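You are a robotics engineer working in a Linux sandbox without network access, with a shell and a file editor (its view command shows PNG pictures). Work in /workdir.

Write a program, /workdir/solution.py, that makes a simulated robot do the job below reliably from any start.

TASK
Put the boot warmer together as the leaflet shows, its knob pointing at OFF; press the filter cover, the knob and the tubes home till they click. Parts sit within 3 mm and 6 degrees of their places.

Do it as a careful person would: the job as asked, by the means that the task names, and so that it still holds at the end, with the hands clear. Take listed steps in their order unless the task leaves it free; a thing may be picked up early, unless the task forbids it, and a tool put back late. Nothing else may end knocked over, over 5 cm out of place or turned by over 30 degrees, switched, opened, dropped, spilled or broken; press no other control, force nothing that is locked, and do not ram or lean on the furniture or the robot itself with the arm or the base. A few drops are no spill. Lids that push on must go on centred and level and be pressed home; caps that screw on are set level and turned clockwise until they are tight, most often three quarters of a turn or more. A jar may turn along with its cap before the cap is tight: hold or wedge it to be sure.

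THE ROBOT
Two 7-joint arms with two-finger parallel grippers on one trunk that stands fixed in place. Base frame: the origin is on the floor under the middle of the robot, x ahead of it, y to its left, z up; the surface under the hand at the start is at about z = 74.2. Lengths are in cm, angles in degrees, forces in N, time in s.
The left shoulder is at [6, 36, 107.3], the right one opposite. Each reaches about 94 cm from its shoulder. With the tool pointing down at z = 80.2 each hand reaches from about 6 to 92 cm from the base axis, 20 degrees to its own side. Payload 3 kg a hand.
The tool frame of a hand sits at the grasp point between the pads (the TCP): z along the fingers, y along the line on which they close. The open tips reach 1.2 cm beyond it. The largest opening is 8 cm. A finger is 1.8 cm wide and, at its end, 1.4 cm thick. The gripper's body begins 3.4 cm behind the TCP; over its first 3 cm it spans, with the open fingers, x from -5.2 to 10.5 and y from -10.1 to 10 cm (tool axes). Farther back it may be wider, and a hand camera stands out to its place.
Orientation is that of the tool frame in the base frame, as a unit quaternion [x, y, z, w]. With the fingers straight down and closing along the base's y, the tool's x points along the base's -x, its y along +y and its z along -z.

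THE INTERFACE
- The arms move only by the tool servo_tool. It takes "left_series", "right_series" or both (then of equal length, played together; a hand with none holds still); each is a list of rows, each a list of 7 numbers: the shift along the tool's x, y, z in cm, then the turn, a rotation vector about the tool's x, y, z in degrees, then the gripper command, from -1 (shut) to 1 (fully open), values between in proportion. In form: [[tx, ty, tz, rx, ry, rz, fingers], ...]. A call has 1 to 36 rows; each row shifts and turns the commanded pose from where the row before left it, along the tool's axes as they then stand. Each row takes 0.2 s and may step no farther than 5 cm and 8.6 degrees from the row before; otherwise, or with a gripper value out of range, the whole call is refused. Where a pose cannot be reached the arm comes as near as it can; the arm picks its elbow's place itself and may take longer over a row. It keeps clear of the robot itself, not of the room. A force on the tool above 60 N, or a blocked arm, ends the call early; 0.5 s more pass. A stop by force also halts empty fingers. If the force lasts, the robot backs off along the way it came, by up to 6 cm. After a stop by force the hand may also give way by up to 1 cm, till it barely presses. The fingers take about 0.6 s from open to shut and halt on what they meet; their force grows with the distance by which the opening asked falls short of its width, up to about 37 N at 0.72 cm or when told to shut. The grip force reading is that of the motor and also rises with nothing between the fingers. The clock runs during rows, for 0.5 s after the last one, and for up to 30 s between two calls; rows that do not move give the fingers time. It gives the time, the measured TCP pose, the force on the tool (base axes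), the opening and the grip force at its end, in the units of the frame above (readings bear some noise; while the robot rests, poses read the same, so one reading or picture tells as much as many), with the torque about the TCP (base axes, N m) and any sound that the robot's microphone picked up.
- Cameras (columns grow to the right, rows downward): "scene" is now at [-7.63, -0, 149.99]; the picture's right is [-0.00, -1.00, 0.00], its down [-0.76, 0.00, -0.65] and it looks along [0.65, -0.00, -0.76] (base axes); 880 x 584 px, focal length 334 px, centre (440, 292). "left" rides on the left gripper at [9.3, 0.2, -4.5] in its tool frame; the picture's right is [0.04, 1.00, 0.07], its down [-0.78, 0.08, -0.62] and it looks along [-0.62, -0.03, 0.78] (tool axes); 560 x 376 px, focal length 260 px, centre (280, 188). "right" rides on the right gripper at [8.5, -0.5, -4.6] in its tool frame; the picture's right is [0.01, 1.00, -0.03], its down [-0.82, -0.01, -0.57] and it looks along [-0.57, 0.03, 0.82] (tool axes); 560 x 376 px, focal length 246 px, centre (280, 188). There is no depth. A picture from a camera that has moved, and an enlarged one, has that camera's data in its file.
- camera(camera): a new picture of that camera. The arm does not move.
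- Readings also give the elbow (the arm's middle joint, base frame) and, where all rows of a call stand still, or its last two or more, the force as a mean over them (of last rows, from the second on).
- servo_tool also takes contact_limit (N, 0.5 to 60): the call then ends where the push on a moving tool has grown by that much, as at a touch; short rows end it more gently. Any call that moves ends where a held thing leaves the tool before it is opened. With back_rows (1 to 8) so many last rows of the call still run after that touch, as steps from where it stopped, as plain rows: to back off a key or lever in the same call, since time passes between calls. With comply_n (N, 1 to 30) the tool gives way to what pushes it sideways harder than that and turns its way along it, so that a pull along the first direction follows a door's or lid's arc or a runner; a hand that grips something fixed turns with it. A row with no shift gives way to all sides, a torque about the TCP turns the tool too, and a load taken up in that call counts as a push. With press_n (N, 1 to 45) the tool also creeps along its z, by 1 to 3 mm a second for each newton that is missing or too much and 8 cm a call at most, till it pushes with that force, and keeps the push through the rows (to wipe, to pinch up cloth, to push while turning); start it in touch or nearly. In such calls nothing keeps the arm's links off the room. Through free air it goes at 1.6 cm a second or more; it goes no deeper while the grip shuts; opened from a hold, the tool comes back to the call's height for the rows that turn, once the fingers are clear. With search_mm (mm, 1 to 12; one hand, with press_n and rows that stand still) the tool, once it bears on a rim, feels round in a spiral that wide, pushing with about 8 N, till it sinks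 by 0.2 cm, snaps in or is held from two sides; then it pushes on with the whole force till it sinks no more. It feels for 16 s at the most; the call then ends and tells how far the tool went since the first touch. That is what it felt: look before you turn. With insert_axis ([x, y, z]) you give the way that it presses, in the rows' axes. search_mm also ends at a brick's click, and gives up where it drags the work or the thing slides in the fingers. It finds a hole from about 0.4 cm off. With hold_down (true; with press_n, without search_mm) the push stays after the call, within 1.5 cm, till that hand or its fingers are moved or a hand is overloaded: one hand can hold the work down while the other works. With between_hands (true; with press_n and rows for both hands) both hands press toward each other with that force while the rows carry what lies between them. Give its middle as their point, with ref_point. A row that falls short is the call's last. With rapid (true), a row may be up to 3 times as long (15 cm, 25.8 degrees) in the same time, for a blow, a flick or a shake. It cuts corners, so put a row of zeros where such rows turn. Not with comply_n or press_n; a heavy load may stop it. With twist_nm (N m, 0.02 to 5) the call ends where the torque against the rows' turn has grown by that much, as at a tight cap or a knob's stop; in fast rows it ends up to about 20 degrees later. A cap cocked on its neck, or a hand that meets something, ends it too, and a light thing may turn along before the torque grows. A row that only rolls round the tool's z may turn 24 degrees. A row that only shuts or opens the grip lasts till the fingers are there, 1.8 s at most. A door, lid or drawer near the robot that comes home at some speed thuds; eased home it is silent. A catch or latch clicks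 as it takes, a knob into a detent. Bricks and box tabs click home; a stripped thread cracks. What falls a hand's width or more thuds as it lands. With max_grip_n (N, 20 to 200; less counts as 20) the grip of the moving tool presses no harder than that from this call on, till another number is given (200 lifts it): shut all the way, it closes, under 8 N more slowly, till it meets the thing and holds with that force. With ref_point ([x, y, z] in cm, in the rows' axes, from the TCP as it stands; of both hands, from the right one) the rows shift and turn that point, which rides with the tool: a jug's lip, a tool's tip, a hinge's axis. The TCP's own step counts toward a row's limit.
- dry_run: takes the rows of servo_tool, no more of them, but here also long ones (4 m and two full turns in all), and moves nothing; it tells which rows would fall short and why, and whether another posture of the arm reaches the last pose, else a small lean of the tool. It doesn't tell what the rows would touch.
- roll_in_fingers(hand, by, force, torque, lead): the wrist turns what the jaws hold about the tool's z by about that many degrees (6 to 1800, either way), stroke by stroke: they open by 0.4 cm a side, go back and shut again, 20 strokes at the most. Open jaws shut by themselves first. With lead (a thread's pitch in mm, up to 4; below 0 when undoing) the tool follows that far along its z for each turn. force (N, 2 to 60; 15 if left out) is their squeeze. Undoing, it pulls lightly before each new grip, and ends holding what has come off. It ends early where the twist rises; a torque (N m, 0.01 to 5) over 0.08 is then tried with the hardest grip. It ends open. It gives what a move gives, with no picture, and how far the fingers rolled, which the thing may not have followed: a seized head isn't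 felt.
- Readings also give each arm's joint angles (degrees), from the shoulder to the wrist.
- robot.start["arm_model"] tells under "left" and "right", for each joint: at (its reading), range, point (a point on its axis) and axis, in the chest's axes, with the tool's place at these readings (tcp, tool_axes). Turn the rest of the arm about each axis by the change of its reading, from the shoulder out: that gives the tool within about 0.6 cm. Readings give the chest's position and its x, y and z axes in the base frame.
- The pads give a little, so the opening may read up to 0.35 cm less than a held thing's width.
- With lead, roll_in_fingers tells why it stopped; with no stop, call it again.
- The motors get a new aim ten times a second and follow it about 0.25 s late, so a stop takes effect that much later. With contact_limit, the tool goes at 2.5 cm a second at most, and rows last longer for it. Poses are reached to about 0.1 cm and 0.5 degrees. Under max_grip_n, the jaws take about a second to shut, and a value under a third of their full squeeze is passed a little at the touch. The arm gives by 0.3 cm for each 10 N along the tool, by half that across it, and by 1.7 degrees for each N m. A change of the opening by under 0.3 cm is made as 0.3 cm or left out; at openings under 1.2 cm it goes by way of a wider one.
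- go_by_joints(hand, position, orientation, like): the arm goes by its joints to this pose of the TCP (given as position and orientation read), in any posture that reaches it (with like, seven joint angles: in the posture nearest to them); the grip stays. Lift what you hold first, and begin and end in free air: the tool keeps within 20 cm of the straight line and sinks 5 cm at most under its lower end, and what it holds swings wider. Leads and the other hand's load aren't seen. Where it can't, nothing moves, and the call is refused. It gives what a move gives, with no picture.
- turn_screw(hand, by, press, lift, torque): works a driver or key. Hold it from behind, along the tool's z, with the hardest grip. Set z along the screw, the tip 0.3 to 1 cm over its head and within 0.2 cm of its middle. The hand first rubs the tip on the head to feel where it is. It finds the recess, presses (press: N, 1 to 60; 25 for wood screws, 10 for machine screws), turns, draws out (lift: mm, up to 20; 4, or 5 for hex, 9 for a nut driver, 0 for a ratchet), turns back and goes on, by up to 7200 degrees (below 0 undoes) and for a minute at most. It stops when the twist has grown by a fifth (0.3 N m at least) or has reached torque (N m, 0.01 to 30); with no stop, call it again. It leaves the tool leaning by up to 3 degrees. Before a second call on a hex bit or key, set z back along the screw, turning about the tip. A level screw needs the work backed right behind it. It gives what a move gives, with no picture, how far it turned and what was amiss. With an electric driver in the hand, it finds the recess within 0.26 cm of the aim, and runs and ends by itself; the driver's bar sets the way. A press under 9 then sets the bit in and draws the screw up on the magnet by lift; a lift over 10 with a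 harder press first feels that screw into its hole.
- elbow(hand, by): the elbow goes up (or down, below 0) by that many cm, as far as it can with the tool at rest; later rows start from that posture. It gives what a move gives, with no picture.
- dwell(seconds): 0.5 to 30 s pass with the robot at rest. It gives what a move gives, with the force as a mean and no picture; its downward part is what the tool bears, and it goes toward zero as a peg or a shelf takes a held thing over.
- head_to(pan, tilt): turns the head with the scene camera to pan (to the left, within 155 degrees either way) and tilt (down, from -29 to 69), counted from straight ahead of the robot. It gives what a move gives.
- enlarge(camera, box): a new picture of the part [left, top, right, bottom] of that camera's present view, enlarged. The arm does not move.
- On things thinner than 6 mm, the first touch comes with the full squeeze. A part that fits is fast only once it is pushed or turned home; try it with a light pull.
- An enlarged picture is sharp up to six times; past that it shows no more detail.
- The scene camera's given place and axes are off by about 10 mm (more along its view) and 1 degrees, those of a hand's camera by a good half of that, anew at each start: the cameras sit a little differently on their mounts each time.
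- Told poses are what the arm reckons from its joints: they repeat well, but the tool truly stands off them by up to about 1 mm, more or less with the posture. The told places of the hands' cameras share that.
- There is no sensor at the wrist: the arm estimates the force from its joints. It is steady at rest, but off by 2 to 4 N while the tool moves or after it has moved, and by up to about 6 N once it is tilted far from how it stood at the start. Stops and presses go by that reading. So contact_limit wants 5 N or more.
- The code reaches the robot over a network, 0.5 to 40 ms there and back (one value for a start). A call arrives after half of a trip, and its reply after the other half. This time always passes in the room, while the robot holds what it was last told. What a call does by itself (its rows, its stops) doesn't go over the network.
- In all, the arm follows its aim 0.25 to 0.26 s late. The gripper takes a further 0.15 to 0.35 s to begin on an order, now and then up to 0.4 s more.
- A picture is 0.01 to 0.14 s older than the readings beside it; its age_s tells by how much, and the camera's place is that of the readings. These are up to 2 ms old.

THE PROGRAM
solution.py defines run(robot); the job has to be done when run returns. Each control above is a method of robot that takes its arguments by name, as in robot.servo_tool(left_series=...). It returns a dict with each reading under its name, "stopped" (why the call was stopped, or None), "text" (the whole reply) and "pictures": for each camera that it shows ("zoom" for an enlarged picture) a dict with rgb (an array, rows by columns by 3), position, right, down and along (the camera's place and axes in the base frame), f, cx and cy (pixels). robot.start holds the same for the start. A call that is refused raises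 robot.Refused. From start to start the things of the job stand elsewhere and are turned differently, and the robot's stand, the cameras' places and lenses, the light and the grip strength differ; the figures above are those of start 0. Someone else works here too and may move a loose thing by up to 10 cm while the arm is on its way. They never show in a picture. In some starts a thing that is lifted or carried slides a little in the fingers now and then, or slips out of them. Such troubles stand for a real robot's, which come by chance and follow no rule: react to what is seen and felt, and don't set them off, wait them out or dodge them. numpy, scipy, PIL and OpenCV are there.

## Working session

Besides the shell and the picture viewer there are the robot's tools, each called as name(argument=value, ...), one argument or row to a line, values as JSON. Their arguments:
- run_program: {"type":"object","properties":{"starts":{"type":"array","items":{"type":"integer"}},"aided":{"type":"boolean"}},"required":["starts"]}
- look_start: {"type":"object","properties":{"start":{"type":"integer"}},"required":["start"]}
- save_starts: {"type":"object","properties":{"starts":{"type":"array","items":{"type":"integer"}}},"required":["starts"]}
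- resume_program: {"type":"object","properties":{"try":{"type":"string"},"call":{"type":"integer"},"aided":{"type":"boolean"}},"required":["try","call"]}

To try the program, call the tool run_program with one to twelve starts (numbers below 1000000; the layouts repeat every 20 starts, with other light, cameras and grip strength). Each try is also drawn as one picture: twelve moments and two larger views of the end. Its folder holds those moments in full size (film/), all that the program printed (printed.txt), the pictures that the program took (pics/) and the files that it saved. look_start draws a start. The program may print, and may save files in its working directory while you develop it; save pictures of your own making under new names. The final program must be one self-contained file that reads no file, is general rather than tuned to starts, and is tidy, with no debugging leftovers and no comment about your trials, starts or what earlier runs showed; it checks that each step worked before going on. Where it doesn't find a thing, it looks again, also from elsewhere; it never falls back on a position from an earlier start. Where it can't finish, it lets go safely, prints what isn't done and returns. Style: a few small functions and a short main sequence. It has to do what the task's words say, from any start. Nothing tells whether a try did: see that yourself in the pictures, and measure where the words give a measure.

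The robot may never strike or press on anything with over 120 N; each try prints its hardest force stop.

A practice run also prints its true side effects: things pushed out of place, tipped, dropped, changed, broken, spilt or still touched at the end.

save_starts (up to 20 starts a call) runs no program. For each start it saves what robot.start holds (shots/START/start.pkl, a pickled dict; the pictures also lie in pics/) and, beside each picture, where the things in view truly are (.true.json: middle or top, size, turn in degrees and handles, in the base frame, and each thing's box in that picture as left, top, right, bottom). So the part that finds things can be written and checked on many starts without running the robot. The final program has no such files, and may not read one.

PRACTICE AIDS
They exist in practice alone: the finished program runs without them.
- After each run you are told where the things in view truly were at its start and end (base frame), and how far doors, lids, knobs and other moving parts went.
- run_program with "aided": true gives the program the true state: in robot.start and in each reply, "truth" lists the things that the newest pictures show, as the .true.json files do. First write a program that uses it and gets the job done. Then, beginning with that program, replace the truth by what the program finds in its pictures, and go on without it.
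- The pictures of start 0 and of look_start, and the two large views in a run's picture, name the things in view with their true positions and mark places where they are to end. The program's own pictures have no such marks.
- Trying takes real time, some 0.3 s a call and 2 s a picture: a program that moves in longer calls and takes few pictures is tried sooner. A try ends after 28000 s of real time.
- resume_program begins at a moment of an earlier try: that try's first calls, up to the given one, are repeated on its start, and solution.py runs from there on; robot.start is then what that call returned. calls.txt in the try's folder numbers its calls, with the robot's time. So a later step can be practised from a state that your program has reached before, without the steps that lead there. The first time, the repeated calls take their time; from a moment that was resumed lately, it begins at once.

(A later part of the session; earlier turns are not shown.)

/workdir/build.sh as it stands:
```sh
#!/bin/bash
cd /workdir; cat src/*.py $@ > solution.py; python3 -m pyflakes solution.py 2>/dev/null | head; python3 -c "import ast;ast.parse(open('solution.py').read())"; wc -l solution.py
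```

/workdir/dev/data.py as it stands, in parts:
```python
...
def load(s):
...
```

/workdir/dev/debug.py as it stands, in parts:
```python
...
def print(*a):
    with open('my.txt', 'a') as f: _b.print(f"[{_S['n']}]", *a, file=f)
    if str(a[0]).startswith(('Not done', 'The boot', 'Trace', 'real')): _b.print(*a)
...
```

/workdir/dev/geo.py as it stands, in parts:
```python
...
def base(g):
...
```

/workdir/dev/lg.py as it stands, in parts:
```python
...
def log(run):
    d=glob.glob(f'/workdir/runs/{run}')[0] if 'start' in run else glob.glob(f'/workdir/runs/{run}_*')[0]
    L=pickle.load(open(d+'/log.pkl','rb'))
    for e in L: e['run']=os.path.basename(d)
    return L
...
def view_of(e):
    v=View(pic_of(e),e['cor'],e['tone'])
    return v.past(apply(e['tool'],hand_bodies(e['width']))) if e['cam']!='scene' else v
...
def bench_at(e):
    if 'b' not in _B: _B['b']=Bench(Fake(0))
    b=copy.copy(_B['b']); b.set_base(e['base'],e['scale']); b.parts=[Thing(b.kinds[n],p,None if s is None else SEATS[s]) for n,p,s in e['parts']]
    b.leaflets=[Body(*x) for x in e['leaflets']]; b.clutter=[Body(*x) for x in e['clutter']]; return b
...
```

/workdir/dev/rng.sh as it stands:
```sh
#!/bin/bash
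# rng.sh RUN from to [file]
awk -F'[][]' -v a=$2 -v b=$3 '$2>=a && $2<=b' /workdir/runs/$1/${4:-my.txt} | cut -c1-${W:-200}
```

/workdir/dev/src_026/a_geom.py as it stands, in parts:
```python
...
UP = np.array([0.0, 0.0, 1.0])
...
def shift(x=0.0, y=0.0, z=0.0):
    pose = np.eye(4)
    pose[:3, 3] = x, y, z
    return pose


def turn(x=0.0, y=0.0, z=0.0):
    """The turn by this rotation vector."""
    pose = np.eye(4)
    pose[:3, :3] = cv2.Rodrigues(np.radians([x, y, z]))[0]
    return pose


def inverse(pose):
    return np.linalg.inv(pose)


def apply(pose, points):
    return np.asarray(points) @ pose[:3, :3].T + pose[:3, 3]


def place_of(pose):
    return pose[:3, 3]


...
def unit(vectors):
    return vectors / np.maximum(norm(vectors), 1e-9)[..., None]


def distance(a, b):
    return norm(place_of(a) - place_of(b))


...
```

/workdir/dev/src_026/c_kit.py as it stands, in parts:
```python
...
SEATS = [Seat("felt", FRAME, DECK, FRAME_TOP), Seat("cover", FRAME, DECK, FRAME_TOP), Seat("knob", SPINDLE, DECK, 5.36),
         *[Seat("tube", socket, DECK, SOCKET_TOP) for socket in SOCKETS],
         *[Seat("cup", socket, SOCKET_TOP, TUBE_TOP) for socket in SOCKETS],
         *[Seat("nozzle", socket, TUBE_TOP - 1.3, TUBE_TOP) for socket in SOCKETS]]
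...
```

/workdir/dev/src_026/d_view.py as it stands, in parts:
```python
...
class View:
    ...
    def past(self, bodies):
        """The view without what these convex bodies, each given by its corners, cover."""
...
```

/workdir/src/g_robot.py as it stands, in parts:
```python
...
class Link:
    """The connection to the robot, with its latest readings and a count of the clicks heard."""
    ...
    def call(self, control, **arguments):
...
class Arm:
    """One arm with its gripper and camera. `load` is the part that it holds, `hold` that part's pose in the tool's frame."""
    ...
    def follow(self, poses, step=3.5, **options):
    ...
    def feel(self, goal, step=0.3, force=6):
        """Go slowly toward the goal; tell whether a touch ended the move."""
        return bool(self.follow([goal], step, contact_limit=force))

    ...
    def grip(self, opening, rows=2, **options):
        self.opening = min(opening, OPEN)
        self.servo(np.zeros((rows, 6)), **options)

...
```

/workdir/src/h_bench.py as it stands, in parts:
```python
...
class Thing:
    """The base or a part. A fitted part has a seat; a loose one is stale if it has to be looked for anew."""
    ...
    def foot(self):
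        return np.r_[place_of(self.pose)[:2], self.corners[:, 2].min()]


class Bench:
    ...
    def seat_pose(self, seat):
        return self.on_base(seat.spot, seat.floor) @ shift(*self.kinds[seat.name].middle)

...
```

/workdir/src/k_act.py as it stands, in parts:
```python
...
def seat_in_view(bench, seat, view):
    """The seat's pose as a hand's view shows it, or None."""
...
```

```bash
cd /workdir && dev/sum.sh 036 | cut -c1-900
```

```text
== 036_start100
<37 missing [felt]> 47:felL8 ok 66:covR0  ok 94:knoL0  ok 125:nozL15>away 140:tubR45 ok 167:tubL26  ok 202:cupR0 ok 218:cupL0 ok 237:nozR0 ok 254:nozR15 ok 272 The boot warmer is put together. 273 VERDICT [] clicks 4 273 real 683 s, cpu 89
== 036_start101
47:felL0 ok 68:covR15 srch  ok 99:knoL0 ok 120:tubR45  ok 153:tubL30  ok 193:cupL0 ok 211:cupR15 srch ok 228:nozL0 ok 244:nozL30 ok 261 The boot warmer is put together. 262 VERDICT [] clicks 4 262 real 668 s, cpu 78
== 036_start104
<38 missing [felt]> 51:tubL0>away 65:felL22 ok 87:covR0 ok 106:knoR30  ok 134:tubL0  ok 164:tubL45  ok 206:cupR0 ok 224:cupR0 ok 240:nozR0 ok 257:nozL0 ok 275 The boot warmer is put together. 276 VERDICT [] clicks 4 276 real 707 s, cpu 101
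== 036_start105
48:felR0 ok 69:covR0  ok 94:knoL0 ok 113:tubR45  ok 148:tubL0  ok 187:cupR0 ok 202:cupR0 srch ok 223:nozL0 ok 238:nozL0 ok 255 The boot warmer is put together. 256 VERDICT [] clicks 4 256 real 699 s, cpu 86
== 036_start107
52:felL30 !63 the felt does not sit well in the fingers. 66:felL30 ok 86:covL0 ok 106:knoR0  ok 133:tubL45  ok 168:tubR45 ok 197:cupL0 ok 216:cupR15 ok 235:nozR0 ok 253:nozR0 ok 271 The boot warmer is put together. 272 VERDICT [] clicks 4 272 real 688 s, cpu 85
== 036_start109
49:felR0 ok 69:covL0  ok 97:knoR0 srch ok 117:tubR45  ok 155:tubR45  ok 188:cupL0 ok 203:cupL0 ok 221:nozL0 ok 237:nozL0 ok 254 Not done: the knob clicked, but does not look as if it sat right. 255 VERDICT ['knob 0.03 12'] clicks 4 255 real 669 s, cpu 84
== 036_start111
<49 bad [cup err [-0.75 -0.08  0.07], nozzle err [-1.26 -0.05  0.07], knob err [-1.15  0.    0> 50:felR0 !52 the felt lies otherwise than it was seen. 55:felR8 ok 76:covL15 ok 97:knoR0 !99 the knob lies otherwise than it was seen. <102 bad [cup err [-0.75 -0.08  0.07], nozzle err [-1.26 -0.05  0.07], tube err [-1.4  -0.06  0> 102:knoR0 !104 the knob lies otherwise than it was seen. 107:knoR0 !110 the knob lies otherwise than it was seen. 113:knoR15 !115 the knob lies otherwise than it was seen. 119:knoR0 !121 the knob lies otherwise than it was seen. 125:knoR15 !127 the knob lies otherwise than it was seen. 130:knoR0 !132 the knob lies otherwise than it was seen. 135:knoR15  ok 167:tubR45 !170 the tube lies otherwise than it was seen. <174 bad [cup err [-0.75 -0.08  0.07], nozzle err [-1.26 -0.05  0.07]]> 174:tubR45  ok 204:tubL15  ok 235:cupR0 ok 251:cupR15 <269 bad [nozzle err [-1.26 -
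== 036_start112
48:nozL0>away !50 the nozzle is not where it was seen. 52:nozL0>away 65:felL0 <83 bad [felt err [ 1.68 -0.2  -0.68]]>  !84 the felt does not sit right. 85:knoL0>away !102 no way was found to take the felt. 104:felL0>away !116 the felt does not sit well in the fingers. <120 missing [felt]> 122:felL15>away !133 the felt does not sit well in the fingers. 139:felL0>away !150 the felt does not sit well in the fingers. 156:felL15>away !167 the felt does not sit well in the fingers. 174:felL15>away !185 the felt does not sit well in the fingers. 190:felR15>away !194 the felt is not where it was seen. 201:felL15>away !212 the felt does not sit well in the fingers. !219 no way was found to take the felt. 224:felL8>away !235 the felt does not sit well in the fingers. !243 no way was found to take the felt. !250 no way was found to take the felt. !257 no way was found to take the felt. !264 no way 
== 036_start113
52:felR0 ok 73:covR0 ok 91:knoL0  ok 121:nozL0>away 134:tubR30 ok 163:tubL15 ok 190:cupR0 ok 207:cupL0 ok 225:nozL0 ok 242:nozL0 ok 260 The boot warmer is put together. 261 VERDICT [] clicks 4 261 real 660 s, cpu 95
== 036_start115
<36 missing [knob]> 60:felL0 ok 79:PUSH cover [-1.6  -2.54 -0.  ] 87:covL7 ok 107:knoR45>away 119:knoR15  ok 146:tubL0 ok 164:tubL30 !166 the tube lies otherwise than it was seen. 168:tubL15 ok 195:cupR15 ok 215:cupL15 ok 234:nozL0 ok 251:nozL0 ok 268 The boot warmer is put together. 269 VERDICT [] clicks 4 269 real 689 s, cpu 100
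== 036_start116
48:felR0 ok 68:covR0 srch  ok 96:knoR0 srch (122 servo_tool r {} sed its limit at 60 N (the readings are from after the stop) [])  !122 the right arm did not get to its goal. ok 125:tubR45 ok 150:tubR45 ok 168:cupL0 ok 186:cupR0 ok 205:nozL0 ok 222:nozR0 ok 237 The boot warmer is put together. 238 VERDICT [] clicks 4 238 real 636 s, cpu 72
== 036_start119
52:felL0 ok 71:covL15  ok 99:knoL15  ok 127:cupR0>away 142:tubR45  ok 177:tubR30  ok 218:cupR0 ok 234:cupR0 ok 251:nozR0 ok 268:nozR0 ok 284 The boot warmer is put together. 285 VERDICT [] clicks 4 285 real 691 s, cpu 85
```

```bash
cd /workdir && dev/rng.sh 036_start109 97 116 | cut -c1-230; dev/rng.sh 036_start109 104 114 mycalls.txt | cut -c1-330; echo; dev/rng.sh 036_start112 65 84 | cut -c1-200;  dev/rng.sh 036_start112 75 82 mycalls.txt | cut -c1-250
```

```text
[97]  sighted cover scene s0.96 shown 1.00 off [ 0.   -0.01  0.07] [-0.1 -0.1  0.4] err [-0.05 -0.02 -0.03] tilt 0.2/0 yaw 0.3
[97]  inspect True
[97] PICK knob right cost 3.5 lean 0 [ 60.56 -34.11  74.74] to seat
[99]  close s0.72 moved [-0.04 -0.    0.  ] err [-0.08 -0.01 -0.06] tilt 0.0/0 yaw 0.6
[105]  hold s0.82 w 2.69 slid [-0.08 -0.04  0.03] [-0.    0.02  0.  ] err [-0.07  0.08 -0.08] tilt 0.1/0 yaw 13.9
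[105]  seat s0.84 (array([-0.02,  0.06, -0.03]), array([ 0.04,  0.02, -0.17]))
[108] ! servo_tool r {'press_n': 10, 'search_mm': 4} ht hand): it sank and bears again, or is held from two sides [] pos [62.24, -13.13, 80.72] F [-0.9, 0.7, 0.9] w 2.69
[109] ! servo_tool r {'press_n': 20}  ['heard: snap'] pos [62.27, -13.17, 80.6] F [-4.5, -3.2, 20.8] w 2.69
[109]  lowered [-0.11 -0.53  0.06]
[104] t=292.5 servo_tool r {}  [] pos [62.34, -12.61, 86.04] F [-1.3, 0.6, -1.4] w 2.69
[105] t=None enlarge right
[106] t=293.9 servo_tool r {}  [] pos [62.34, -12.61, 82.84] F [-1.2, 0.5, 1.0] w 2.69
[107] t=296.3 servo_tool r {'contact_limit': 6} hand): the force on the tool changed by as much as was asked [] pos [62.4, -12.65, 81.32] F [-0.5, 1.6, -1.9] w 2.69
[108] t=303.8 servo_tool r {'press_n': 10, 'search_mm': 4} ht hand): it sank and bears again, or is held from two sides [] pos [62.24, -13.13, 80.72] F [-0.9, 0.7, 0.9] w 2.69the right tool went since
[109] t=306.7 servo_tool r {'press_n': 20}  ['heard: snap'] pos [62.27, -13.17, 80.6] F [-4.5, -3.2, 20.8] w 2.69
[110] t=308.7 servo_tool r {}  [] pos [62.26, -13.18, 80.6] F [0.7, 0.1, 1.2] w 3.4
[111] t=310.0 servo_tool r {}  [] pos [62.15, -13.14, 85.17] F [-0.1, 0.6, 0.6] w 3.4
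[112] t=310.7 servo_tool r {}  [] pos [62.29, -13.17, 86.15] F [0.8, -0.9, -2.7] w 3.4
[113] t=317.8 servo_tool r {}  [] pos [36.27, -52.1, 114.35] F [0.6, 2.0, -0.2] w 3.4
[114] t=318.6 servo_tool r {}  [] pos [35.89, -51.96, 114.21] F [1.0, 1.0, 0.4] w 3.4
parked left [11. -0. -9. -0. -6.  0.  6.]

[65] look_round missing [] bad [] clutter 10
[65] PICK felt left cost 2.0 lean 0 [45.93 35.49 74.95] to seat
[67]  close s0.87 moved [0.09 0.21 0.  ] err [0.02 0.1  0.05] tilt 0.0/0 yaw -0.2
[73]  hold s0.73 w 3.28 slid [-0.    0.07  0.  ] [1.91 0.11 0.27] err [ 0.07  0.   -0.  ] tilt 1.8/2 yaw -0.1
[76]  hold s0.73 w 3.28 slid [-0.   -0.02 -0.  ] [ 0.1   0.01 -0.28] err [0.1  0.11 0.05] tilt 0.5/2 yaw 0.2
[76]  seat s0.82 (array([0.13, 0.05, 0.01]), array([-0.06,  0.02, -0.09]))
[78]  lowered [-0.01 -0.01  0.07]
[83] look_round missing [] bad ['felt err [ 1.68 -0.2  -0.68] tilt 0.0/20 yaw -0.3'] clutter 10
[84]  sighted felt scene s0.55 shown 1.00 off [ 0.    0.14 -0.68] [-8.7 -1.2 -1.5] err [ 1.68 -0.06 -1.37] tilt 8.7/20 yaw -1.7
[84]  inspect False
[84] Setback: the felt does not sit right.
[75] t=238.6 servo_tool l {}  [] pos [62.11, 19.13, 85.61] F [-0.1, 0.8, -1.0] w 3.28
[76] t=None enlarge left
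[77] t=239.8 servo_tool l {}  [] pos [62.1, 19.21, 82.61] F [0.2, -0.4, -1.9] w 3.28
[78] t=242.0 servo_tool l {'contact_limit': 6} hand): the force on the tool changed by as much as was asked [] pos [62.1, 19.17, 81.03] F [0.4, 0.1, -0.1] w 3.2
[79] t=242.9 servo_tool l {}  [] pos [62.08, 19.17, 81.03] F [0.2, 0.3, -0.6] w 3.86
[80] t=244.2 servo_tool l {}  [] pos [62.05, 19.2, 85.86] F [0.9, 1.5, -1.1] w 3.86
[81] t=251.3 servo_tool l {}  [] pos [36.28, 51.96, 114.43] F [-0.4, 0.1, -0.3] w 3.86
[82] t=252.0 servo_tool l {}  [] pos [36.08, 51.93, 114.33] F [-0.1, 0.2, -0.8] w 3.86
```

```bash
cd /workdir && dev/rng.sh 036_start116 96 124 | cut -c1-230; dev/rng.sh 036_start116 104 123 mycalls.txt | cut -c1-260; grep -h calibrate runs/036*/my.txt | cut -c1-200
```

```text
[96]  sighted cover scene s0.97 shown 1.00 off [ 0.   -0.03  0.06] [ 0.2  0.2 -0. ] err [0.01 0.07 0.19] tilt 0.3/0 yaw 0.2
[96]  inspect True
[96] PICK knob right cost 3.5 lean 0 [43.67  9.07 74.51] to seat
[100]  close s0.78 moved [-0.13  0.14  0.  ] err [-0.05  0.21  0.11] tilt 0.0/0 yaw -0.4
[106]  hold s0.73 w 2.54 slid [-0.   -0.02 -0.08] [ 0.   -0.02 -0.  ] err [-0.06  0.17  0.16] tilt 0.3/0 yaw 0.4
[106]  seat s0.71 (array([-0.04,  0.04,  0.01]), array([0.04, 0.01, 0.14]))
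[109] ! servo_tool r {'press_n': 10, 'search_mm': 4} ht hand): it sank and bears again, or is held from two sides [] pos [56.07, -23.71, 80.23] F [-0.1, -1.7, -0.2] w 2.54
[110]  lowered [-0.01  0.08  0.21]
[116]  sighted knob scene s0.85 shown 1.00 off [ 0.   -0.01  0.25] [ 1.1 -0.1  0.3] err [0.06 0.07 0.24] tilt 1.1/0 yaw 0.5
[121] ! servo_tool r {'press_n': 45}  ['heard: snap'] pos [56.11, -23.78, 81.47] F [-7.1, -3.2, 45.7] w 1.35
[122] ! servo_tool r {} sed its limit at 60 N (the readings are from after the stop) [] pos [56.15, -23.89, 81.47] F [-1.0, -1.6, 0.7] w 1.33
[122]  pressed True
[122]  inspect False
[122] Setback: the right arm did not get to its goal.
[104] t=301.8 servo_tool r {}  [] pos [43.51, 9.26, 81.73] F [-0.7, -0.3, -1.0] w 2.54
[105] t=306.4 servo_tool r {}  [] pos [56.22, -23.84, 85.56] F [-0.5, -1.7, -0.6] w 2.54
[106] t=None enlarge right
[107] t=307.8 servo_tool r {}  [] pos [56.08, -23.75, 82.21] F [0.2, -1.1, -1.6] w 2.54
[108] t=309.9 servo_tool r {'contact_limit': 6} hand): the force on the tool changed by as much as was asked [] pos [56.12, -23.78, 80.86] F [0.2, -1.6, -0.4] w 2.54
[109] t=312.9 servo_tool r {'press_n': 10, 'search_mm': 4} ht hand): it sank and bears again, or is held from two sides [] pos [56.07, -23.71, 80.23] F [-0.1, -1.7, -0.2] w 2.54the right tool went sin
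[110] t=315.8 servo_tool r {'press_n': 20}  [] pos [56.1, -23.71, 80.21] F [-5.4, -4.1, 21.0] w 2.54
[111] t=317.5 servo_tool r {}  [] pos [56.13, -23.7, 80.18] F [-0.1, -1.7, -1.0] w 3.24
[112] t=318.8 servo_tool r {}  [] pos [56.06, -23.78, 84.71] F [0.6, -1.5, -0.8] w 3.24
[113] t=319.5 servo_tool r {}  [] pos [56.15, -23.68, 85.7] F [0.2, -1.8, -1.0] w 3.24
[114] t=325.6 servo_tool r {}  [] pos [36.17, -52.14, 114.25] F [-0.7, -0.8, -1.3] w 3.24
[115] t=None enlarge scene
[116] t=None enlarge scene
[117] t=332.8 servo_tool r {}  [] pos [56.3, -24.0, 84.77] F [-1.8, -0.4, -0.7] w 1.33
[118] t=333.6 servo_tool r {}  [] pos [56.09, -23.83, 84.99] F [-1.1, -0.4, -0.9] w 1.33
[119] t=336.8 servo_tool r {'contact_limit': 6} hand): the force on the tool changed by as much as was asked [] pos [56.16, -23.77, 81.6] F [-0.6, -1.7, -0.5] w 1.33
[120] t=339.7 servo_tool r {'press_n': 30}  [] pos [56.17, -23.78, 81.56] F [-7.1, -3.3, 31.1] w 1.35
[121] t=342.6 servo_tool r {'press_n': 45}  ['heard: snap'] pos [56.11, -23.78, 81.47] F [-7.1, -3.2, 45.7] w 1.35
[122] t=343.5 servo_tool r {} sed its limit at 60 N (the readings are from after the stop) [] pos [56.15, -23.89, 81.47] F [-1.0, -1.6, 0.7] w 1.33
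[123] t=349.6 servo_tool r {}  [] pos [36.02, -51.97, 114.32] F [0.0, -1.1, -0.8] w 1.33
[35] calibrate None scale 1.066 [64.06 10.23 77.72] err [-0.04 -0.07  0.12] tilt 0.0/0 yaw 0.4 [(1.072, [74.2, 81.0])] table 74.31
[44] calibrate 79.03999999999999 scale 1.067 [64.07 10.23 77.65] err [-0.03 -0.07  0.05] tilt 0.0/0 yaw 0.4 [(1.072, [74.2, 81.0])] table 74.24
[36] calibrate None scale 1.117 [ 56.8  -14.5   77.14] err [ 0.   -0.1  -0.06] tilt 0.0/0 yaw 0.1 [(1.122, [73.6, 80.8])] table 73.57
[44] calibrate 78.67999999999999 scale 1.116 [ 56.79 -14.49  77.23] err [-0.01 -0.09  0.03] tilt 0.0/0 yaw 0.1 [(1.122, [73.6, 80.8])] table 73.66
[36] calibrate None scale 1.179 [ 66.61 -18.7   77.44] err [ 0.01 -0.1  -0.06] tilt 0.0/0 yaw 0.3 [(1.188, [73.7, 81.3])] table 73.67
[45] calibrate 79.1 scale 1.179 [ 66.59 -18.68  77.57] err [-0.01 -0.08  0.07] tilt 0.0/0 yaw 0.3 [(1.188, [73.7, 81.3])] table 73.80
[37] calibrate None scale 1.101 [58.47  2.95 78.29] err [0.07 0.05 0.09] tilt 0.0/0 yaw 0.3 [(1.103, [74.6, 81.7])] table 74.77
[45] calibrate 79.63 scale 1.103 [58.49  2.97 78.2 ] err [ 0.09  0.07 -0.  ] tilt 0.0/0 yaw 0.3 [(1.103, [74.6, 81.7])] table 74.67
[38] calibrate None scale 1.107 [67.59  0.87 77.83] err [-0.01  0.07  0.03] tilt 0.0/0 yaw 0.5 [(1.109, [74.2, 81.3])] table 74.28
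[49] calibrate 79.17999999999999 scale 1.107 [67.59  0.86 77.74] err [-0.01  0.06 -0.06] tilt 0.0/0 yaw 0.5 [(1.109, [74.2, 81.3])] table 74.20
[36] calibrate None scale 1.136 [57.09 -9.22 77.64] err [-0.01 -0.02  0.14] tilt 0.0/0 yaw -0.1 [(1.141, [73.9, 81.2])] table 74.00
[46] calibrate 78.98 scale 1.136 [57.1  -9.23 77.5 ] err [-0.   -0.03  0.  ] tilt 0.0/0 yaw -0.1 [(1.141, [73.9, 81.2])] table 73.87
[37] calibrate None scale 1.082 [66.79  4.84 77.83] err [-0.01 -0.16 -0.07] tilt 0.0/0 yaw -0.6 [(1.094, [74.4, 81.4])] table 74.36
[47] calibrate 79.35 scale 1.082 [66.77  4.84 77.94] err [-0.03 -0.16  0.04] tilt 0.0/0 yaw -0.6 [(1.094, [74.4, 81.4])] table 74.48
[37] calibrate None scale 1.083 [65.24 14.85 77.48] err [-0.16 -0.05 -0.02] tilt 0.0/0 yaw -0.2 [(1.087, [74.0, 81.0])] table 74.02
[45] calibrate 78.98 scale 1.083 [65.24 14.85 77.57] err [-0.16 -0.05  0.07] tilt 0.0/0 yaw -0.3 [(1.087, [74.0, 81.0])] table 74.11
[38] calibrate None scale 1.114 [62.72  3.3  77.67] err [ 0.02 -0.    0.07] tilt 0.0/0 yaw 0.3 [(1.119, [74.0, 81.2])] table 74.11
[49] calibrate 79.17 scale 1.114 [62.71  3.29 77.72] err [ 0.01 -0.01  0.12] tilt 0.0/0 yaw 0.3 [(1.119, [74.0, 81.2])] table 74.16
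[34] calibrate None scale 1.214 [ 47.89 -14.75  78.01] err [-0.11 -0.05  0.01] tilt 0.0/0 yaw 0.2 [(1.219, [74.1, 81.9])] table 74.12
[46] calibrate 79.59 scale 1.213 [ 47.89 -14.75  78.01] err [-0.11 -0.05  0.01] tilt 0.0/0 yaw 0.2 [(1.219, [74.1, 81.9])] table 74.13
[37] calibrate None scale 1.085 [ 60.62 -19.74  77.16] err [0.02 0.06 0.16] tilt 0.0/0 yaw 0.2 [(1.087, [73.5, 80.5])] table 73.69
[45] calibrate 78.56 scale 1.085 [ 60.62 -19.74  77.15] err [0.02 0.06 0.15] tilt 0.0/0 yaw 0.2 [(1.087, [73.5, 80.5])] table 73.68
[40] calibrate None scale 1.073 [62.16 -9.02 78.14] err [ 0.06 -0.02 -0.06] tilt 0.0/0 yaw -0.1 [(1.078, [74.7, 81.6])] table 74.71
[49] calibrate 79.6 scale 1.073 [62.15 -9.02 78.21] err [ 0.05 -0.02  0.01] tilt 0.0/0 yaw -0.1 [(1.078, [74.7, 81.6])] table 74.77
```

```bash
cd /workdir/dev && cat lg.py | head -60; python3 lg.py 036_start109:99,105,116 036_start112:73,76,84
```

```text
from sim import *
np.set_printoptions(precision=2,suppress=True,linewidth=200)
def log(run):
    d=glob.glob(f'/workdir/runs/{run}')[0] if 'start' in run else glob.glob(f'/workdir/runs/{run}_*')[0]
    L=pickle.load(open(d+'/log.pkl','rb'))
    for e in L: e['run']=os.path.basename(d)
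    return L
def pic_of(e): return dict(e['pic'],rgb=cv2.imdecode(e['pic']['rgb'],1))
def view_of(e):
    v=View(pic_of(e),e['cor'],e['tone'])
    return v.past(apply(e['tool'],hand_bodies(e['width']))) if e['cam']!='scene' else v
_B={}
def bench_at(e):
    if 'b' not in _B: _B['b']=Bench(Fake(0))
    b=copy.copy(_B['b']); b.set_base(e['base'],e['scale']); b.parts=[Thing(b.kinds[n],p,None if s is None else SEATS[s]) for n,p,s in e['parts']]
    b.leaflets=[Body(*x) for x in e['leaflets']]; b.clutter=[Body(*x) for x in e['clutter']]; return b
def drawn(e,things=None,r=7):
    im=draw(pic_of(e),[(Kind(n,e['scale']),p,view_of(e)) for n,p in (e['things'] if things is None else things)],r=r)
    im=cv2.resize(im,(560,376),interpolation=cv2.INTER_AREA) if e['cam']!='scene' else im
    cv2.putText(im,f"{e['run']} {e['n']} {e['tag']}",(5,18),0,.55,(0,255,0),2); return im
if __name__=='__main__':
    ims=[]
    for a in sys.argv[1:]:
        run,ns=a.split(':'); L=log(run); ims+=[drawn(e) for n in ns.split(',') for e in L if str(e['n'])==n]
    sheet(ims,3 if ims[0].shape[1]<600 else 2,'/tmp/v.png')
```

View /tmp/v.png

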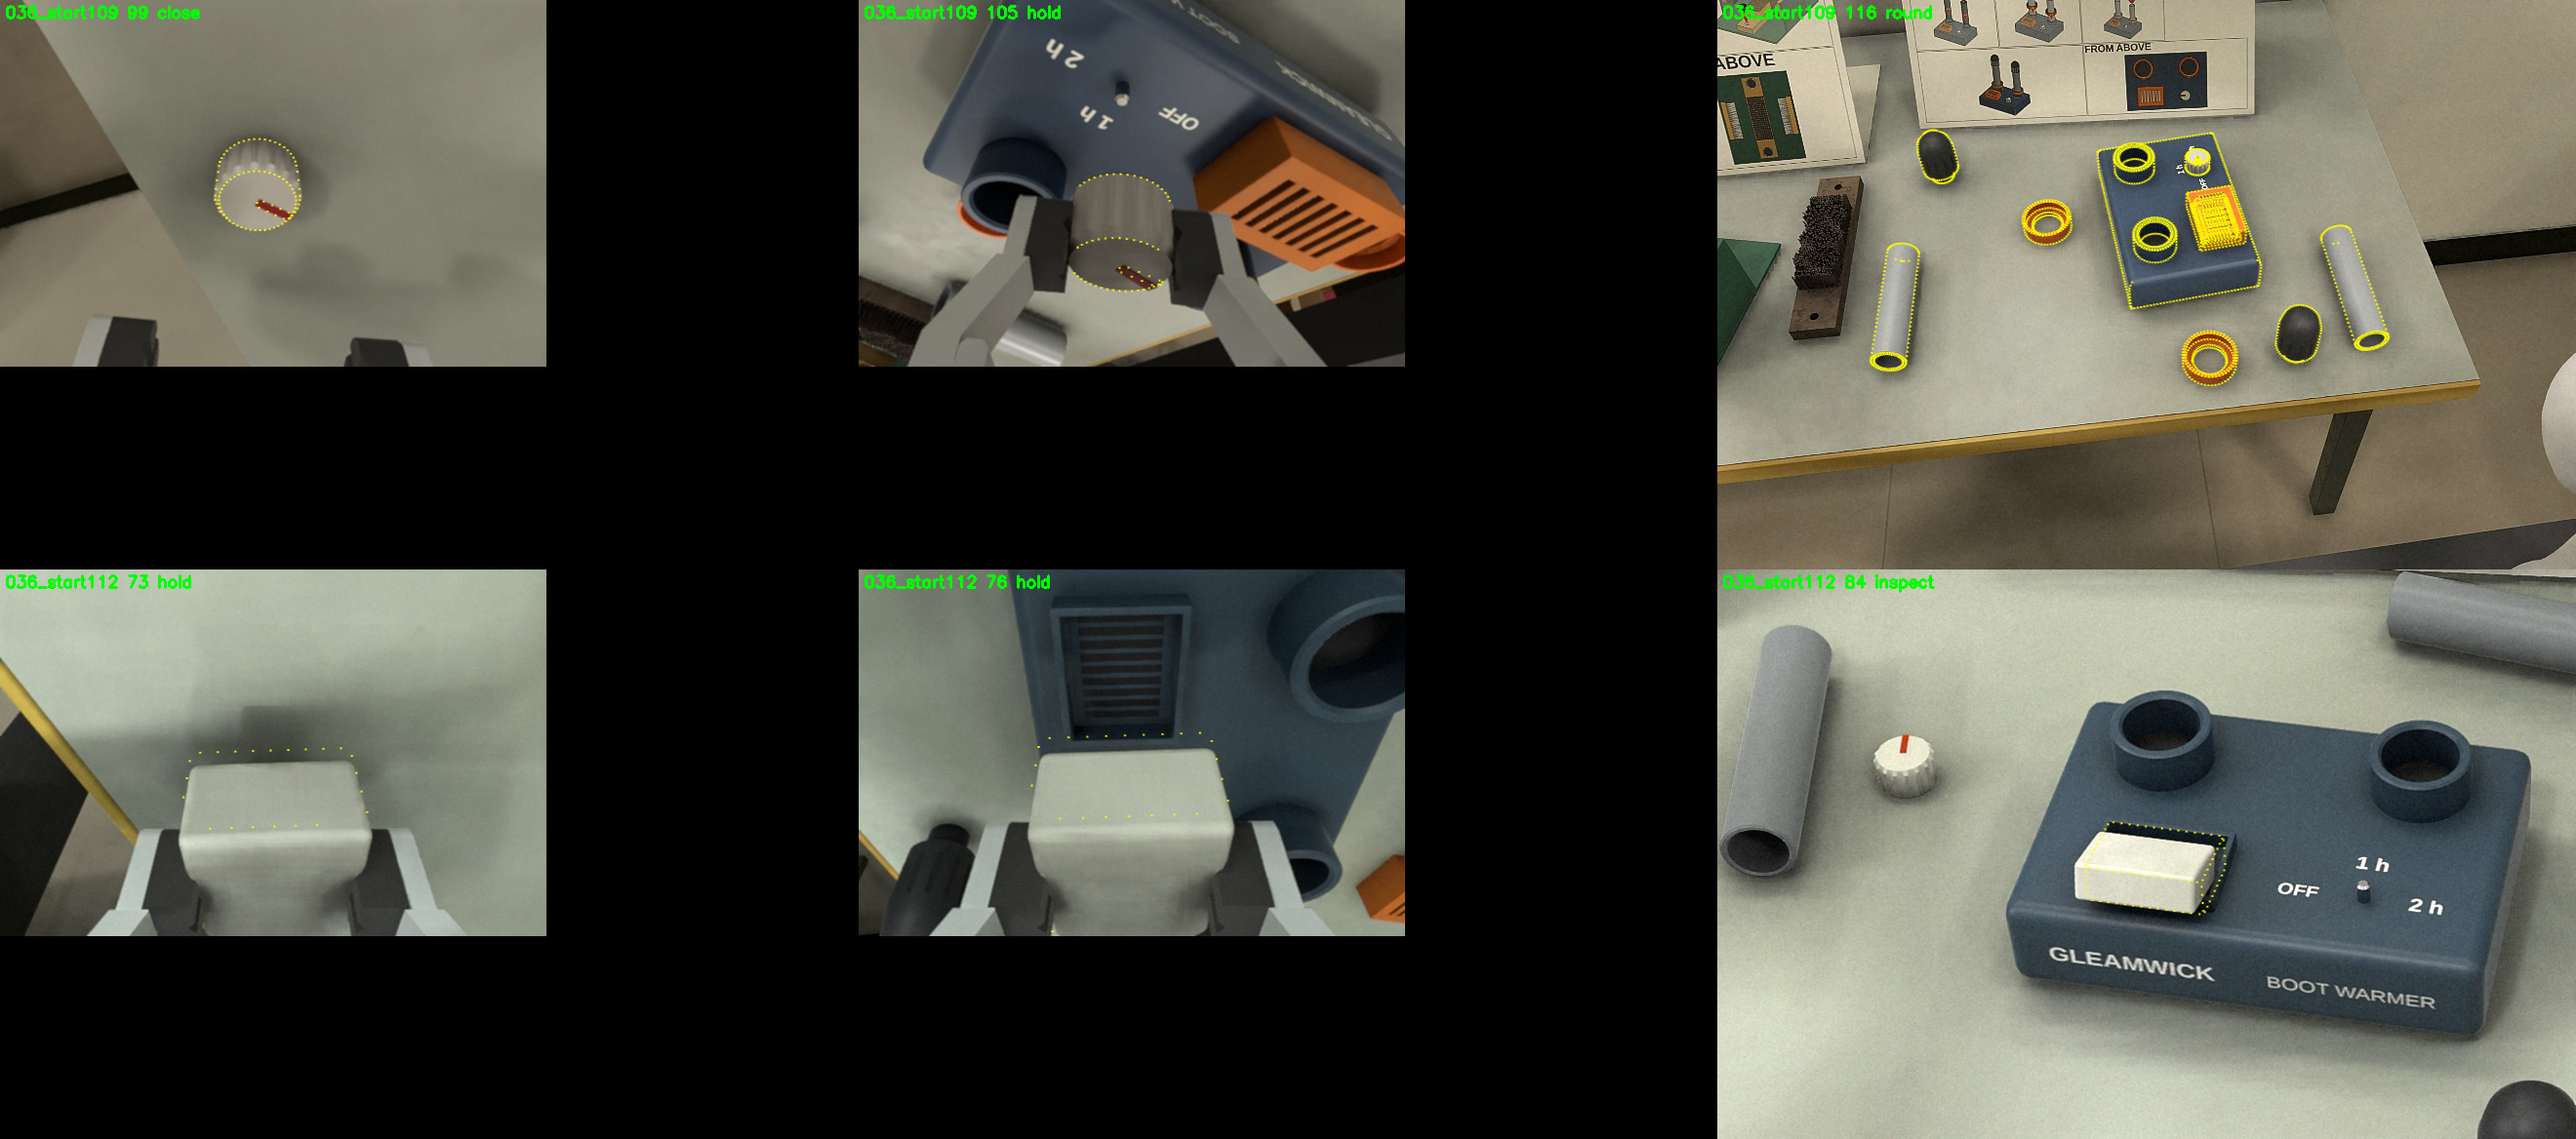

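```bash
cd /workdir && cat dev/e14.py | head -50; sed -n 74,82p runs/036_start112/calls.txt | cut -c1-150; cat > dev/e15.py <<'EOF'


def run(robot):
    link = Link(robot)
    def tell(tag):
        r = link.call('camera', camera='left')
        print(tag, [(t['centre'], t['tilt'], t['yaw']) for t in r['truth'] if 'felt' in t['name']], link.readings['left_position'], link.readings['left_grip_width'])
    def rows(z, n, g, **k):
        r = link.call('servo_tool', left_series=[[0, 0, z, 0, 0, 0, g / 4 - 1]] * n, **k); print(r['stopped'])
    tell('start')
    w = link.readings['left_grip_width'] + 0.7
    rows(0, 2, w); tell('open')
    rows(-1.2, 1, w); tell('up')
    rows(-1.2, 3, w); tell('up')
EOF
./build.sh dev/e15.py
```

```text
def run(robot):
    np.set_printoptions(precision=1, suppress=True)
    b = Bench(robot); L, R = b.arms
    obs = [slab(np.array([60, 0, 74]), 17)]
    def go(arm, goal): travel(Station(0, arm, goal, arm.kinematics.solve([goal])[0][0]), obs)
    park(L, obs); park(R, obs)
    T = b.link.call('camera', camera='scene')['truth']
    for name in ('felt filter', 'filter cover', 'timer knob', 'drip cup'):
        t = min([t for t in T if t['name'] == name], key=lambda t: t['centre'][0]); arm = L if t['centre'][1] > 0 else R
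        at = lambda t, h: shift(*t['centre'][:2], t['foot_top_z'][1] + 1.2 + h) @ pointing_down(wrap(t['yaw'] + 90, 180) if 'filter' in name else 0)
        arm.opening = 0.0 if name in ('timer knob', 'drip cup') else 1.3
        go(arm, at(t, 6)); out = []
        for force, way in ((3, (0, 3, 0)), (5, (0, -3, 0)), (8, (-3, 0, 0)), (5, (3, 0, 0))):
            arm.move(at(t, 1)); arm.feel(at(t, -1.0), step=.25); p = arm.pose
            arm.follow([shift(*way) @ p], 0.25, press_n=force); q = arm.pose; f = arm.force
            arm.move(raised(arm.pose, 3))
            u = min([u for u in b.link.call('camera', camera=arm.hand)['truth'] if u['name'] == name], key=lambda u: norm(np.subtract(u['centre'], t['centre'])))
            out.append(f"{force}N hand {place_of(q) - place_of(p)} part {np.subtract(u['centre'], t['centre'])[:2]} {wrap(u['yaw'] - t['yaw']):.0f}"); t = u
        print(name, *out, sep='; ')
        arm.move(raised(arm.pose, 5)); park(arm, obs)
74 235.0 s servo_tool
75 238.6 s servo_tool
76 238.6 s enlarge
77 239.8 s servo_tool
78 242.0 s servo_tool
79 242.9 s servo_tool
80 244.2 s servo_tool
81 251.3 s servo_tool
82 252.0 s servo_tool
1915 solution.py
```

resume_program(
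  try="036_start112",
  call=78,
  aided=true,
)

```text
start 112: the program ran to its end; ended at 245 s after 7 calls; force stops 0; side effects: none; picture: runs/037_start112/film.png
truly, at the start (base frame, cm): boot warmer base middle [65.4, 14.9, 77.5], turned -95.0 degrees; felt filter middle [46.0, 35.6, 74.9], turned -101.0 degrees; drip cup middle [63.4, -13.2, 74.8], turned 150.0 degrees; nozzle middle [55.9, 34.9, 77.5], turned -94.0 degrees; drip cup middle [50.6, -9.4, 74.8], turned -80.0 degrees; nozzle middle [63.9, -2.2, 77.5], turned -18.0 degrees; filter cover middle [81.8, -7.7, 75.1], turned 157.0 degrees; timer knob middle [72.0, 33.6, 74.9], turned -173.0 degrees; air tube middle [71.9, 39.6, 75.7], turned -82.0 degrees; air tube middle [83.3, 4.7, 75.7], turned 169.0 degrees; worn sole brush middle [63.4, 50.4, 76.1], turned -87.0 degrees
truly, at the end (base frame, cm): boot warmer base middle [65.4, 14.9, 77.5], turned -95.0 degrees; felt filter middle [60.5, 19.6, 80.5], turned -95.0 degrees; drip cup middle [63.4, -13.2, 74.8], turned 150.0 degrees; nozzle middle [49.3, 2.8, 77.5], turned -172.0 degrees; drip cup middle [50.6, -9.4, 74.8], turned -80.0 degrees; nozzle middle [63.9, -2.2, 77.5], turned -18.0 degrees; filter cover middle [81.8, -7.7, 75.1], turned 157.0 degrees; timer knob middle [72.0, 33.6, 74.9], turned -173.0 degrees; air tube middle [71.9, 39.6, 75.7], turned -82.0 degrees; air tube middle [83.3, 4.7, 75.7], turned 169.0 degrees; worn sole brush middle [63.4, 50.4, 76.1], turned -87.0 degrees; leaflet middle [99.0, 12.4, 87.8], turned -89.0 degrees
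truly, parts that move: light switch rocker turns from -7 (shut) to 7 (open) degrees: 7 at the start, 7 to 7 on the way, 7 at the end
start [([62.1, 19.4, 80.8], 23, -95.0)] [62.1, 19.17, 81.03] 3.2
None
open [([61.4, 19.5, 80.6], 70, -96.0)] [62.08, 19.17, 81.03] 3.86
None
up [([61.4, 19.5, 80.6], 72, -96.0)] [62.05, 19.17, 82.21] 3.86
None
up [([60.5, 19.6, 80.5], 23, -95.0)] [61.87, 19.17, 85.75] 3.86
```

```bash
cd /workdir && ./build.sh >/dev/null; cd dev && cat sim.py | head -40; python3 - <<'EOF'
from lg import *
import re
rows=[]
for d in sorted(glob.glob('/workdir/runs/03[016]_*')+glob.glob('/workdir/runs/02[6-9]_*')):
    if not os.path.exists(d+'/log.pkl'): continue
    L=log(os.path.basename(d))
    for k,e in enumerate(L):
        if e['tag']=='hold' and e['things'][0][0]=='felt' and L[k-1]['tag']=='hold' and distance(e['tool'],L[k-1]['tool'])>3:
            b=bench_at(e); v=view_of(e); held=Thing(b.kinds['felt'],e['things'][0][1])
            t=[t for t in e['truth'] if 'felt' in t['name']]; tb=[t for t in e['truth'] if 'warmer base' in t['name']]
            if not t or not tb: continue
            g=seat_in_view(b,SEATS[0],v.past([held.corners]))
            if g is None: continue
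            bp=g@inverse(b.seat_pose(SEATS[0]))@b.base.pose
            R=e['tool'][:3,:3]; H=inverse(e['tool'])@held.pose
            ax=np.array([unit(R[:,0]*[1,1,0]),unit(R[:,1]*[1,1,0]),UP])
            print(e['run'],'hold y %.2f roll %.1f'%(H[1,3],np.degrees(H[1,2])),'true y %.2f tilt %d'%(apply(inverse(e['tool']),t[0]['centre'])[1],t[0]['tilt']),'err',ax@(place_of(held.pose)-t[0]['centre']),'base err',(ax@(place_of(bp)-tb[0]['centre']))[:2], 'foot %.2f'%(held.foot[2]-t[0]['foot_top_z'][0]))
EOF
```

```text
from data import *
class Fake:
    class Refused(Exception): pass
    def __init__(s,n): s.start=pickle.load(open(f'/workdir/shots/{n}/start.pkl','rb'))
    def camera(s,camera): return dict(text='',pictures=s.start['pictures'])
def bench_of(s):
    L,P,scale,z,T=load(s); p,sc,cor,ts=pickle.load(open(f'/tmp/cal{s}.pkl','rb'))
    b=Bench(Fake(s)); b.set_base(p,sc)
    pic=[e for e in L if e['name']=='wide'][0]['pic']
    return b,pic,View(pic,cor['scene'],ts),[(n,q@shift(*Kind(n,scale).middle)) for n,q in P if n!='base']
def show(b,pic,v):
    im=draw(pic,[(t.kind,t.pose,v) for t in b.parts],r=6)
    for w in b.leaflets: cv2.polylines(im,[v.project(w.corners[[0,1,3,2]]).astype(np.int32)],True,(255,0,0),2)
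    for c in b.clutter:
        t=np.linspace(0,6.3,20); cv2.polylines(im,[v.project(apply(c.pose,np.c_[np.cos(t),np.sin(t),0*t]*c.half[0])).astype(np.int32)],True,(0,255,255),1)
    return im
FIX=pickle.load(open('/workdir/dev/tubefix.pkl','rb'))
def true_bench(s):
    """bench with true parts, and seen leaflets and clutter"""
    b,pic,v,tr=bench_of(s)
    L,P,scale,z,T=load(s)
    b.set_base([p for n,p in P if n=='base'][0]@shift(z=3.2*scale),scale)
    _,lf,cl=pickle.load(open(f'/tmp/w{s}.pkl','rb'))
    b.leaflets=[Body(*x) for x in lf]; b.clutter=[Body(*x) for x in cl]
    for n,q in tr:
        key=(s,round(q[0,3],1),round(q[1,3],1))
        b.parts.append(Thing(b.kinds[n],FIX[key] if n=='tube' and key in FIX else q))
    b.clutter=[c for c in b.clutter if least_gaps([p.body for p in b.parts],place_of(c.pose)[None])[0]>1]; b.note_footing()
    return b
def top(b,extra=()):
    k=5; im=np.full((70*k,120*k,3),255,np.uint8)
    px=lambda p:(np.c_[(65-p[:,1]),(105-p[:,0])]*k).astype(np.int32)
    for x in range(40,105,10): cv2.line(im,(0,(105-x)*k),(120*k,(105-x)*k),(220,220,220)); cv2.putText(im,str(x),(0,(105-x)*k),0,.35,(0,0,0))
    for y in range(-50,65,10): cv2.line(im,((65-y)*k,0),((65-y)*k,70*k),(220,220,220)); cv2.putText(im,str(y),((65-y)*k,70*k-3),0,.35,(0,0,0))
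    for c in b.clutter: cv2.circle(im,tuple(map(int,px(place_of(c.pose)[None])[0])),int(c.half[0]*k),(0,180,180))
    for w in b.leaflets: cv2.polylines(im,[px(w.corners[[0,1,3,2]])],True,(255,0,0))
    for t in [b.base]+b.parts:
        cv2.polylines(im,[cv2.convexHull(px(t.corners))],True,(0,0,0)); cv2.putText(im,t.kind.name[:2],tuple(map(int,px(place_of(t.pose)[None])[0]-[7,-3])),0,.4,(0,0,200))
    for s in SEATS[1:5]: cv2.polylines(im,[cv2.convexHull(px(apply(b.seat_pose(s),b.kinds[s.name].corners)))],True,(0,150,0))
    return im
026_start42 hold y 0.12 roll 2.7 true y 0.00 tilt 0 err [0.24 0.12 0.1 ] base err [ 0.04 -0.03] foot 0.40
026_start43 hold y -0.02 roll 2.0 true y 0.03 tilt 1 err [-0.01 -0.06  0.05] base err [-0.    0.04] foot 0.24
026_start46 hold y 0.05 roll -5.3 true y 0.13 tilt 2 err [ 0.11 -0.08  0.03] base err [ 0.13 -0.03] foot 0.19
026_start48 hold y -0.02 roll -0.8 true y 0.03 tilt 1 err [ 0.04 -0.06 -0.3 ] base err [-0.02 -0.06] foot -0.01
026_start52 hold y -0.01 roll 0.5 true y -0.00 tilt 1 err [ 0.03 -0.01  0.17] base err [ 0.05 -0.07] foot 0.31
026_start54 hold y -0.08 roll -1.1 true y 0.02 tilt 1 err [ 0.13 -0.09  0.32] base err [0.11 0.01] foot 0.40
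026_start57 hold y -0.00 roll 0.8 true y 0.04 tilt 1 err [ 0.17 -0.04  0.19] base err [-0.03 -0.03] foot 0.41
026_start58 hold y -0.01 roll -1.3 true y 0.01 tilt 2 err [-0.08 -0.03 -0.08] base err [-0.15 -0.1 ] foot 0.16
027_start41 hold y -0.01 roll -1.0 true y -0.16 tilt 1 err [ 0.15  0.15 -0.03] base err [0.01 0.04] foot 0.20
027_start44 hold y -0.01 roll -3.2 true y 27.75 tilt 0 err [  6.43 -27.28  10.88] base err [-0.3   0.15] foot 10.85
027_start44 hold y -0.00 roll -2.1 true y -0.11 tilt 2 err [0.01 0.11 0.1 ] base err [0.04 0.02] foot 0.38
027_start45 hold y -0.06 roll -0.5 true y 0.10 tilt 1 err [ 0.16 -0.17 -0.14] base err [ 0.09 -0.11] foot -0.02
027_start49 hold y 0.06 roll 0.9 true y 5.04 tilt 46 err [ 2.25 -5.05  4.39] base err [0.14 0.01] foot 5.50
027_start53 hold y -0.02 roll -0.8 true y 0.02 tilt 1 err [-0.08 -0.03  0.19] base err [-0.2  -0.06] foot 0.30
027_start56 hold y 0.01 roll -0.7 true y 0.02 tilt 1 err [ 0.05 -0.02  0.11] base err [-0.08  0.03] foot 0.35
027_start59 hold y -0.03 roll -0.3 true y -0.06 tilt 1 err [ 0.12  0.03 -0.26] base err [-0.01 -0.04] foot -0.01Traceback (most recent call last):
  File "<stdin>", line 8, in <module>
KeyError: 'tag'
```

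```bash
cd /workdir && cat > dev/e15.py <<'EOF'


def run(robot):
    np.set_printoptions(precision=1, suppress=True)
    link = Link(robot); link.readings.setdefault('arm_model', __import__('pickle').load(open('/workdir/shots/12/start.pkl','rb'))['arm_model']) if 'arm_model' not in link.readings else None
    arm = Arm(link, 'left'); W = 3.14 * 1.083; LEN = 4.7 * 1.083; arm.opening = W - 0.16
    A = arm.pose; A[:3, 3] = 0
    at = lambda dx, dy, z, yaw=0: shift(62.23 + dx, 19.32 + dy, z) @ turn(z=yaw) @ A
    def state():
        t = [t for t in link.call('camera', camera='left')['truth'] if 'felt' in t['name']][0]
        ok = t['tilt'] < 2 and t['centre'][2] < 79.9
        out.append('IN' if ok else f"{np.subtract(t['centre'], [62.2, 19.45, 79.7])} t{t['tilt']} y{t['yaw']}"); return ok
    for dx, dy, zrel in ((0, 0, .4), (-.13, -.11, .4), (.2, 0, .4), (0, .2, .4), (-.2, -.2, .4), (0, 0, .1), (-.13, -.11, .1), (.2, 0, .1), (0, -.2, .1), (.2, .2, .1)):
        out = [(dx, dy, zrel)]
        arm.follow([at(dx, dy, 82.6)], .4); arm.feel(at(dx, dy, 81.31 + zrel), .25); arm.grip(W + .3, rows=4)
        ok = state()
        if not ok:
            arm.follow([at(dx, dy, 81), at(dx + .4, dy, 81), at(dx - .4, dy, 81), at(dx, dy, 81)], .15); ok = state()
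        if not ok:
            arm.grip(6); c = A[:2, 0] * 0 + [0, .13]
            mid = lambda s, z: shift(0, s, 0) @ at(dx + c[0], dy + c[1], z, 90)
            arm.follow([at(dx, dy, 85)]); arm.grip(8); arm.follow([mid(0, 85)]); arm.feel(mid(0, 81)); arm.grip(LEN + .3, rows=4)
            arm.follow([mid(.4, 81), mid(-.4, 81), mid(0, 81)], .15); ok = state()
            arm.grip(8); arm.follow([mid(0, 85), at(0, 0, 85)]); arm.feel(at(0, 0, 81))
            if not ok:
                arm.grip(W + .3, rows=4); arm.follow([at(dx + .4, dy, 81), at(dx - .4, dy, 81), at(dx, dy, 81)], .15); ok = state()
        print(*out)
        arm.follow([at(0, 0, 80.92)], .2); arm.grip(W + .25); arm.grip(W - .18, rows=6); arm.follow([at(0, 0, 82.6)], .3)
EOF
./build.sh dev/e15.py
```

```text
1929 solution.py
```

resume_program(
  try="036_start112",
  call=77,
  aided=true,
)

```text
start 112: the program ran to its end; ended at 367 s after 96 calls; force stops 0; side effects: warmer filter is still touched; picture: runs/038_start112/film.png
truly, at the start (base frame, cm): boot warmer base middle [65.4, 14.9, 77.5], turned -95.0 degrees; felt filter middle [46.0, 35.6, 74.9], turned -101.0 degrees; drip cup middle [63.4, -13.2, 74.8], turned 150.0 degrees; nozzle middle [55.9, 34.9, 77.5], turned -94.0 degrees; drip cup middle [50.6, -9.4, 74.8], turned -80.0 degrees; nozzle middle [63.9, -2.2, 77.5], turned -18.0 degrees; filter cover middle [81.8, -7.7, 75.1], turned 157.0 degrees; timer knob middle [72.0, 33.6, 74.9], turned -173.0 degrees; air tube middle [71.9, 39.6, 75.7], turned -82.0 degrees; air tube middle [83.3, 4.7, 75.7], turned 169.0 degrees; worn sole brush middle [63.4, 50.4, 76.1], turned -87.0 degrees
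truly, at the end (base frame, cm): boot warmer base middle [65.4, 15.1, 77.5], turned -96.0 degrees; felt filter middle [62.3, 19.8, 82.1], turned -95.0 degrees; drip cup middle [63.4, -13.2, 74.8], turned 150.0 degrees; nozzle middle [49.3, 2.8, 77.5], turned -172.0 degrees; drip cup middle [50.6, -9.4, 74.8], turned -80.0 degrees; nozzle middle [63.9, -2.2, 77.5], turned -18.0 degrees; filter cover middle [81.8, -7.7, 75.1], turned 157.0 degrees; timer knob middle [72.0, 33.6, 74.9], turned -173.0 degrees; air tube middle [71.9, 39.6, 75.7], turned -82.0 degrees; air tube middle [83.3, 4.7, 75.7], turned 169.0 degrees; worn sole brush middle [63.4, 50.4, 76.1], turned -87.0 degrees; leaflet middle [99.0, 12.4, 87.8], turned -89.0 degrees
truly, parts that move: light switch rocker turns from -7 (shut) to 7 (open) degrees: 7 at the start, 7 to 7 on the way, 7 at the end
(0, 0, 0.4) IN
(-0.13, -0.11, 0.4) IN
(0.2, 0, 0.4) IN
(0, 0.2, 0.4) IN
(-0.2, -0.2, 0.4) IN
(0, 0, 0.1) IN
(-0.13, -0.11, 0.1) IN
(0.2, 0, 0.1) [ 0.1 -0.1  0.2] t5 y-95.0 [0.2 0.1 0.2] t1 y-95.0 IN
(0, -0.2, 0.1) IN
(0.2, 0.2, 0.1) [0.2 0.4 0.3] t2 y-97.0 IN
```

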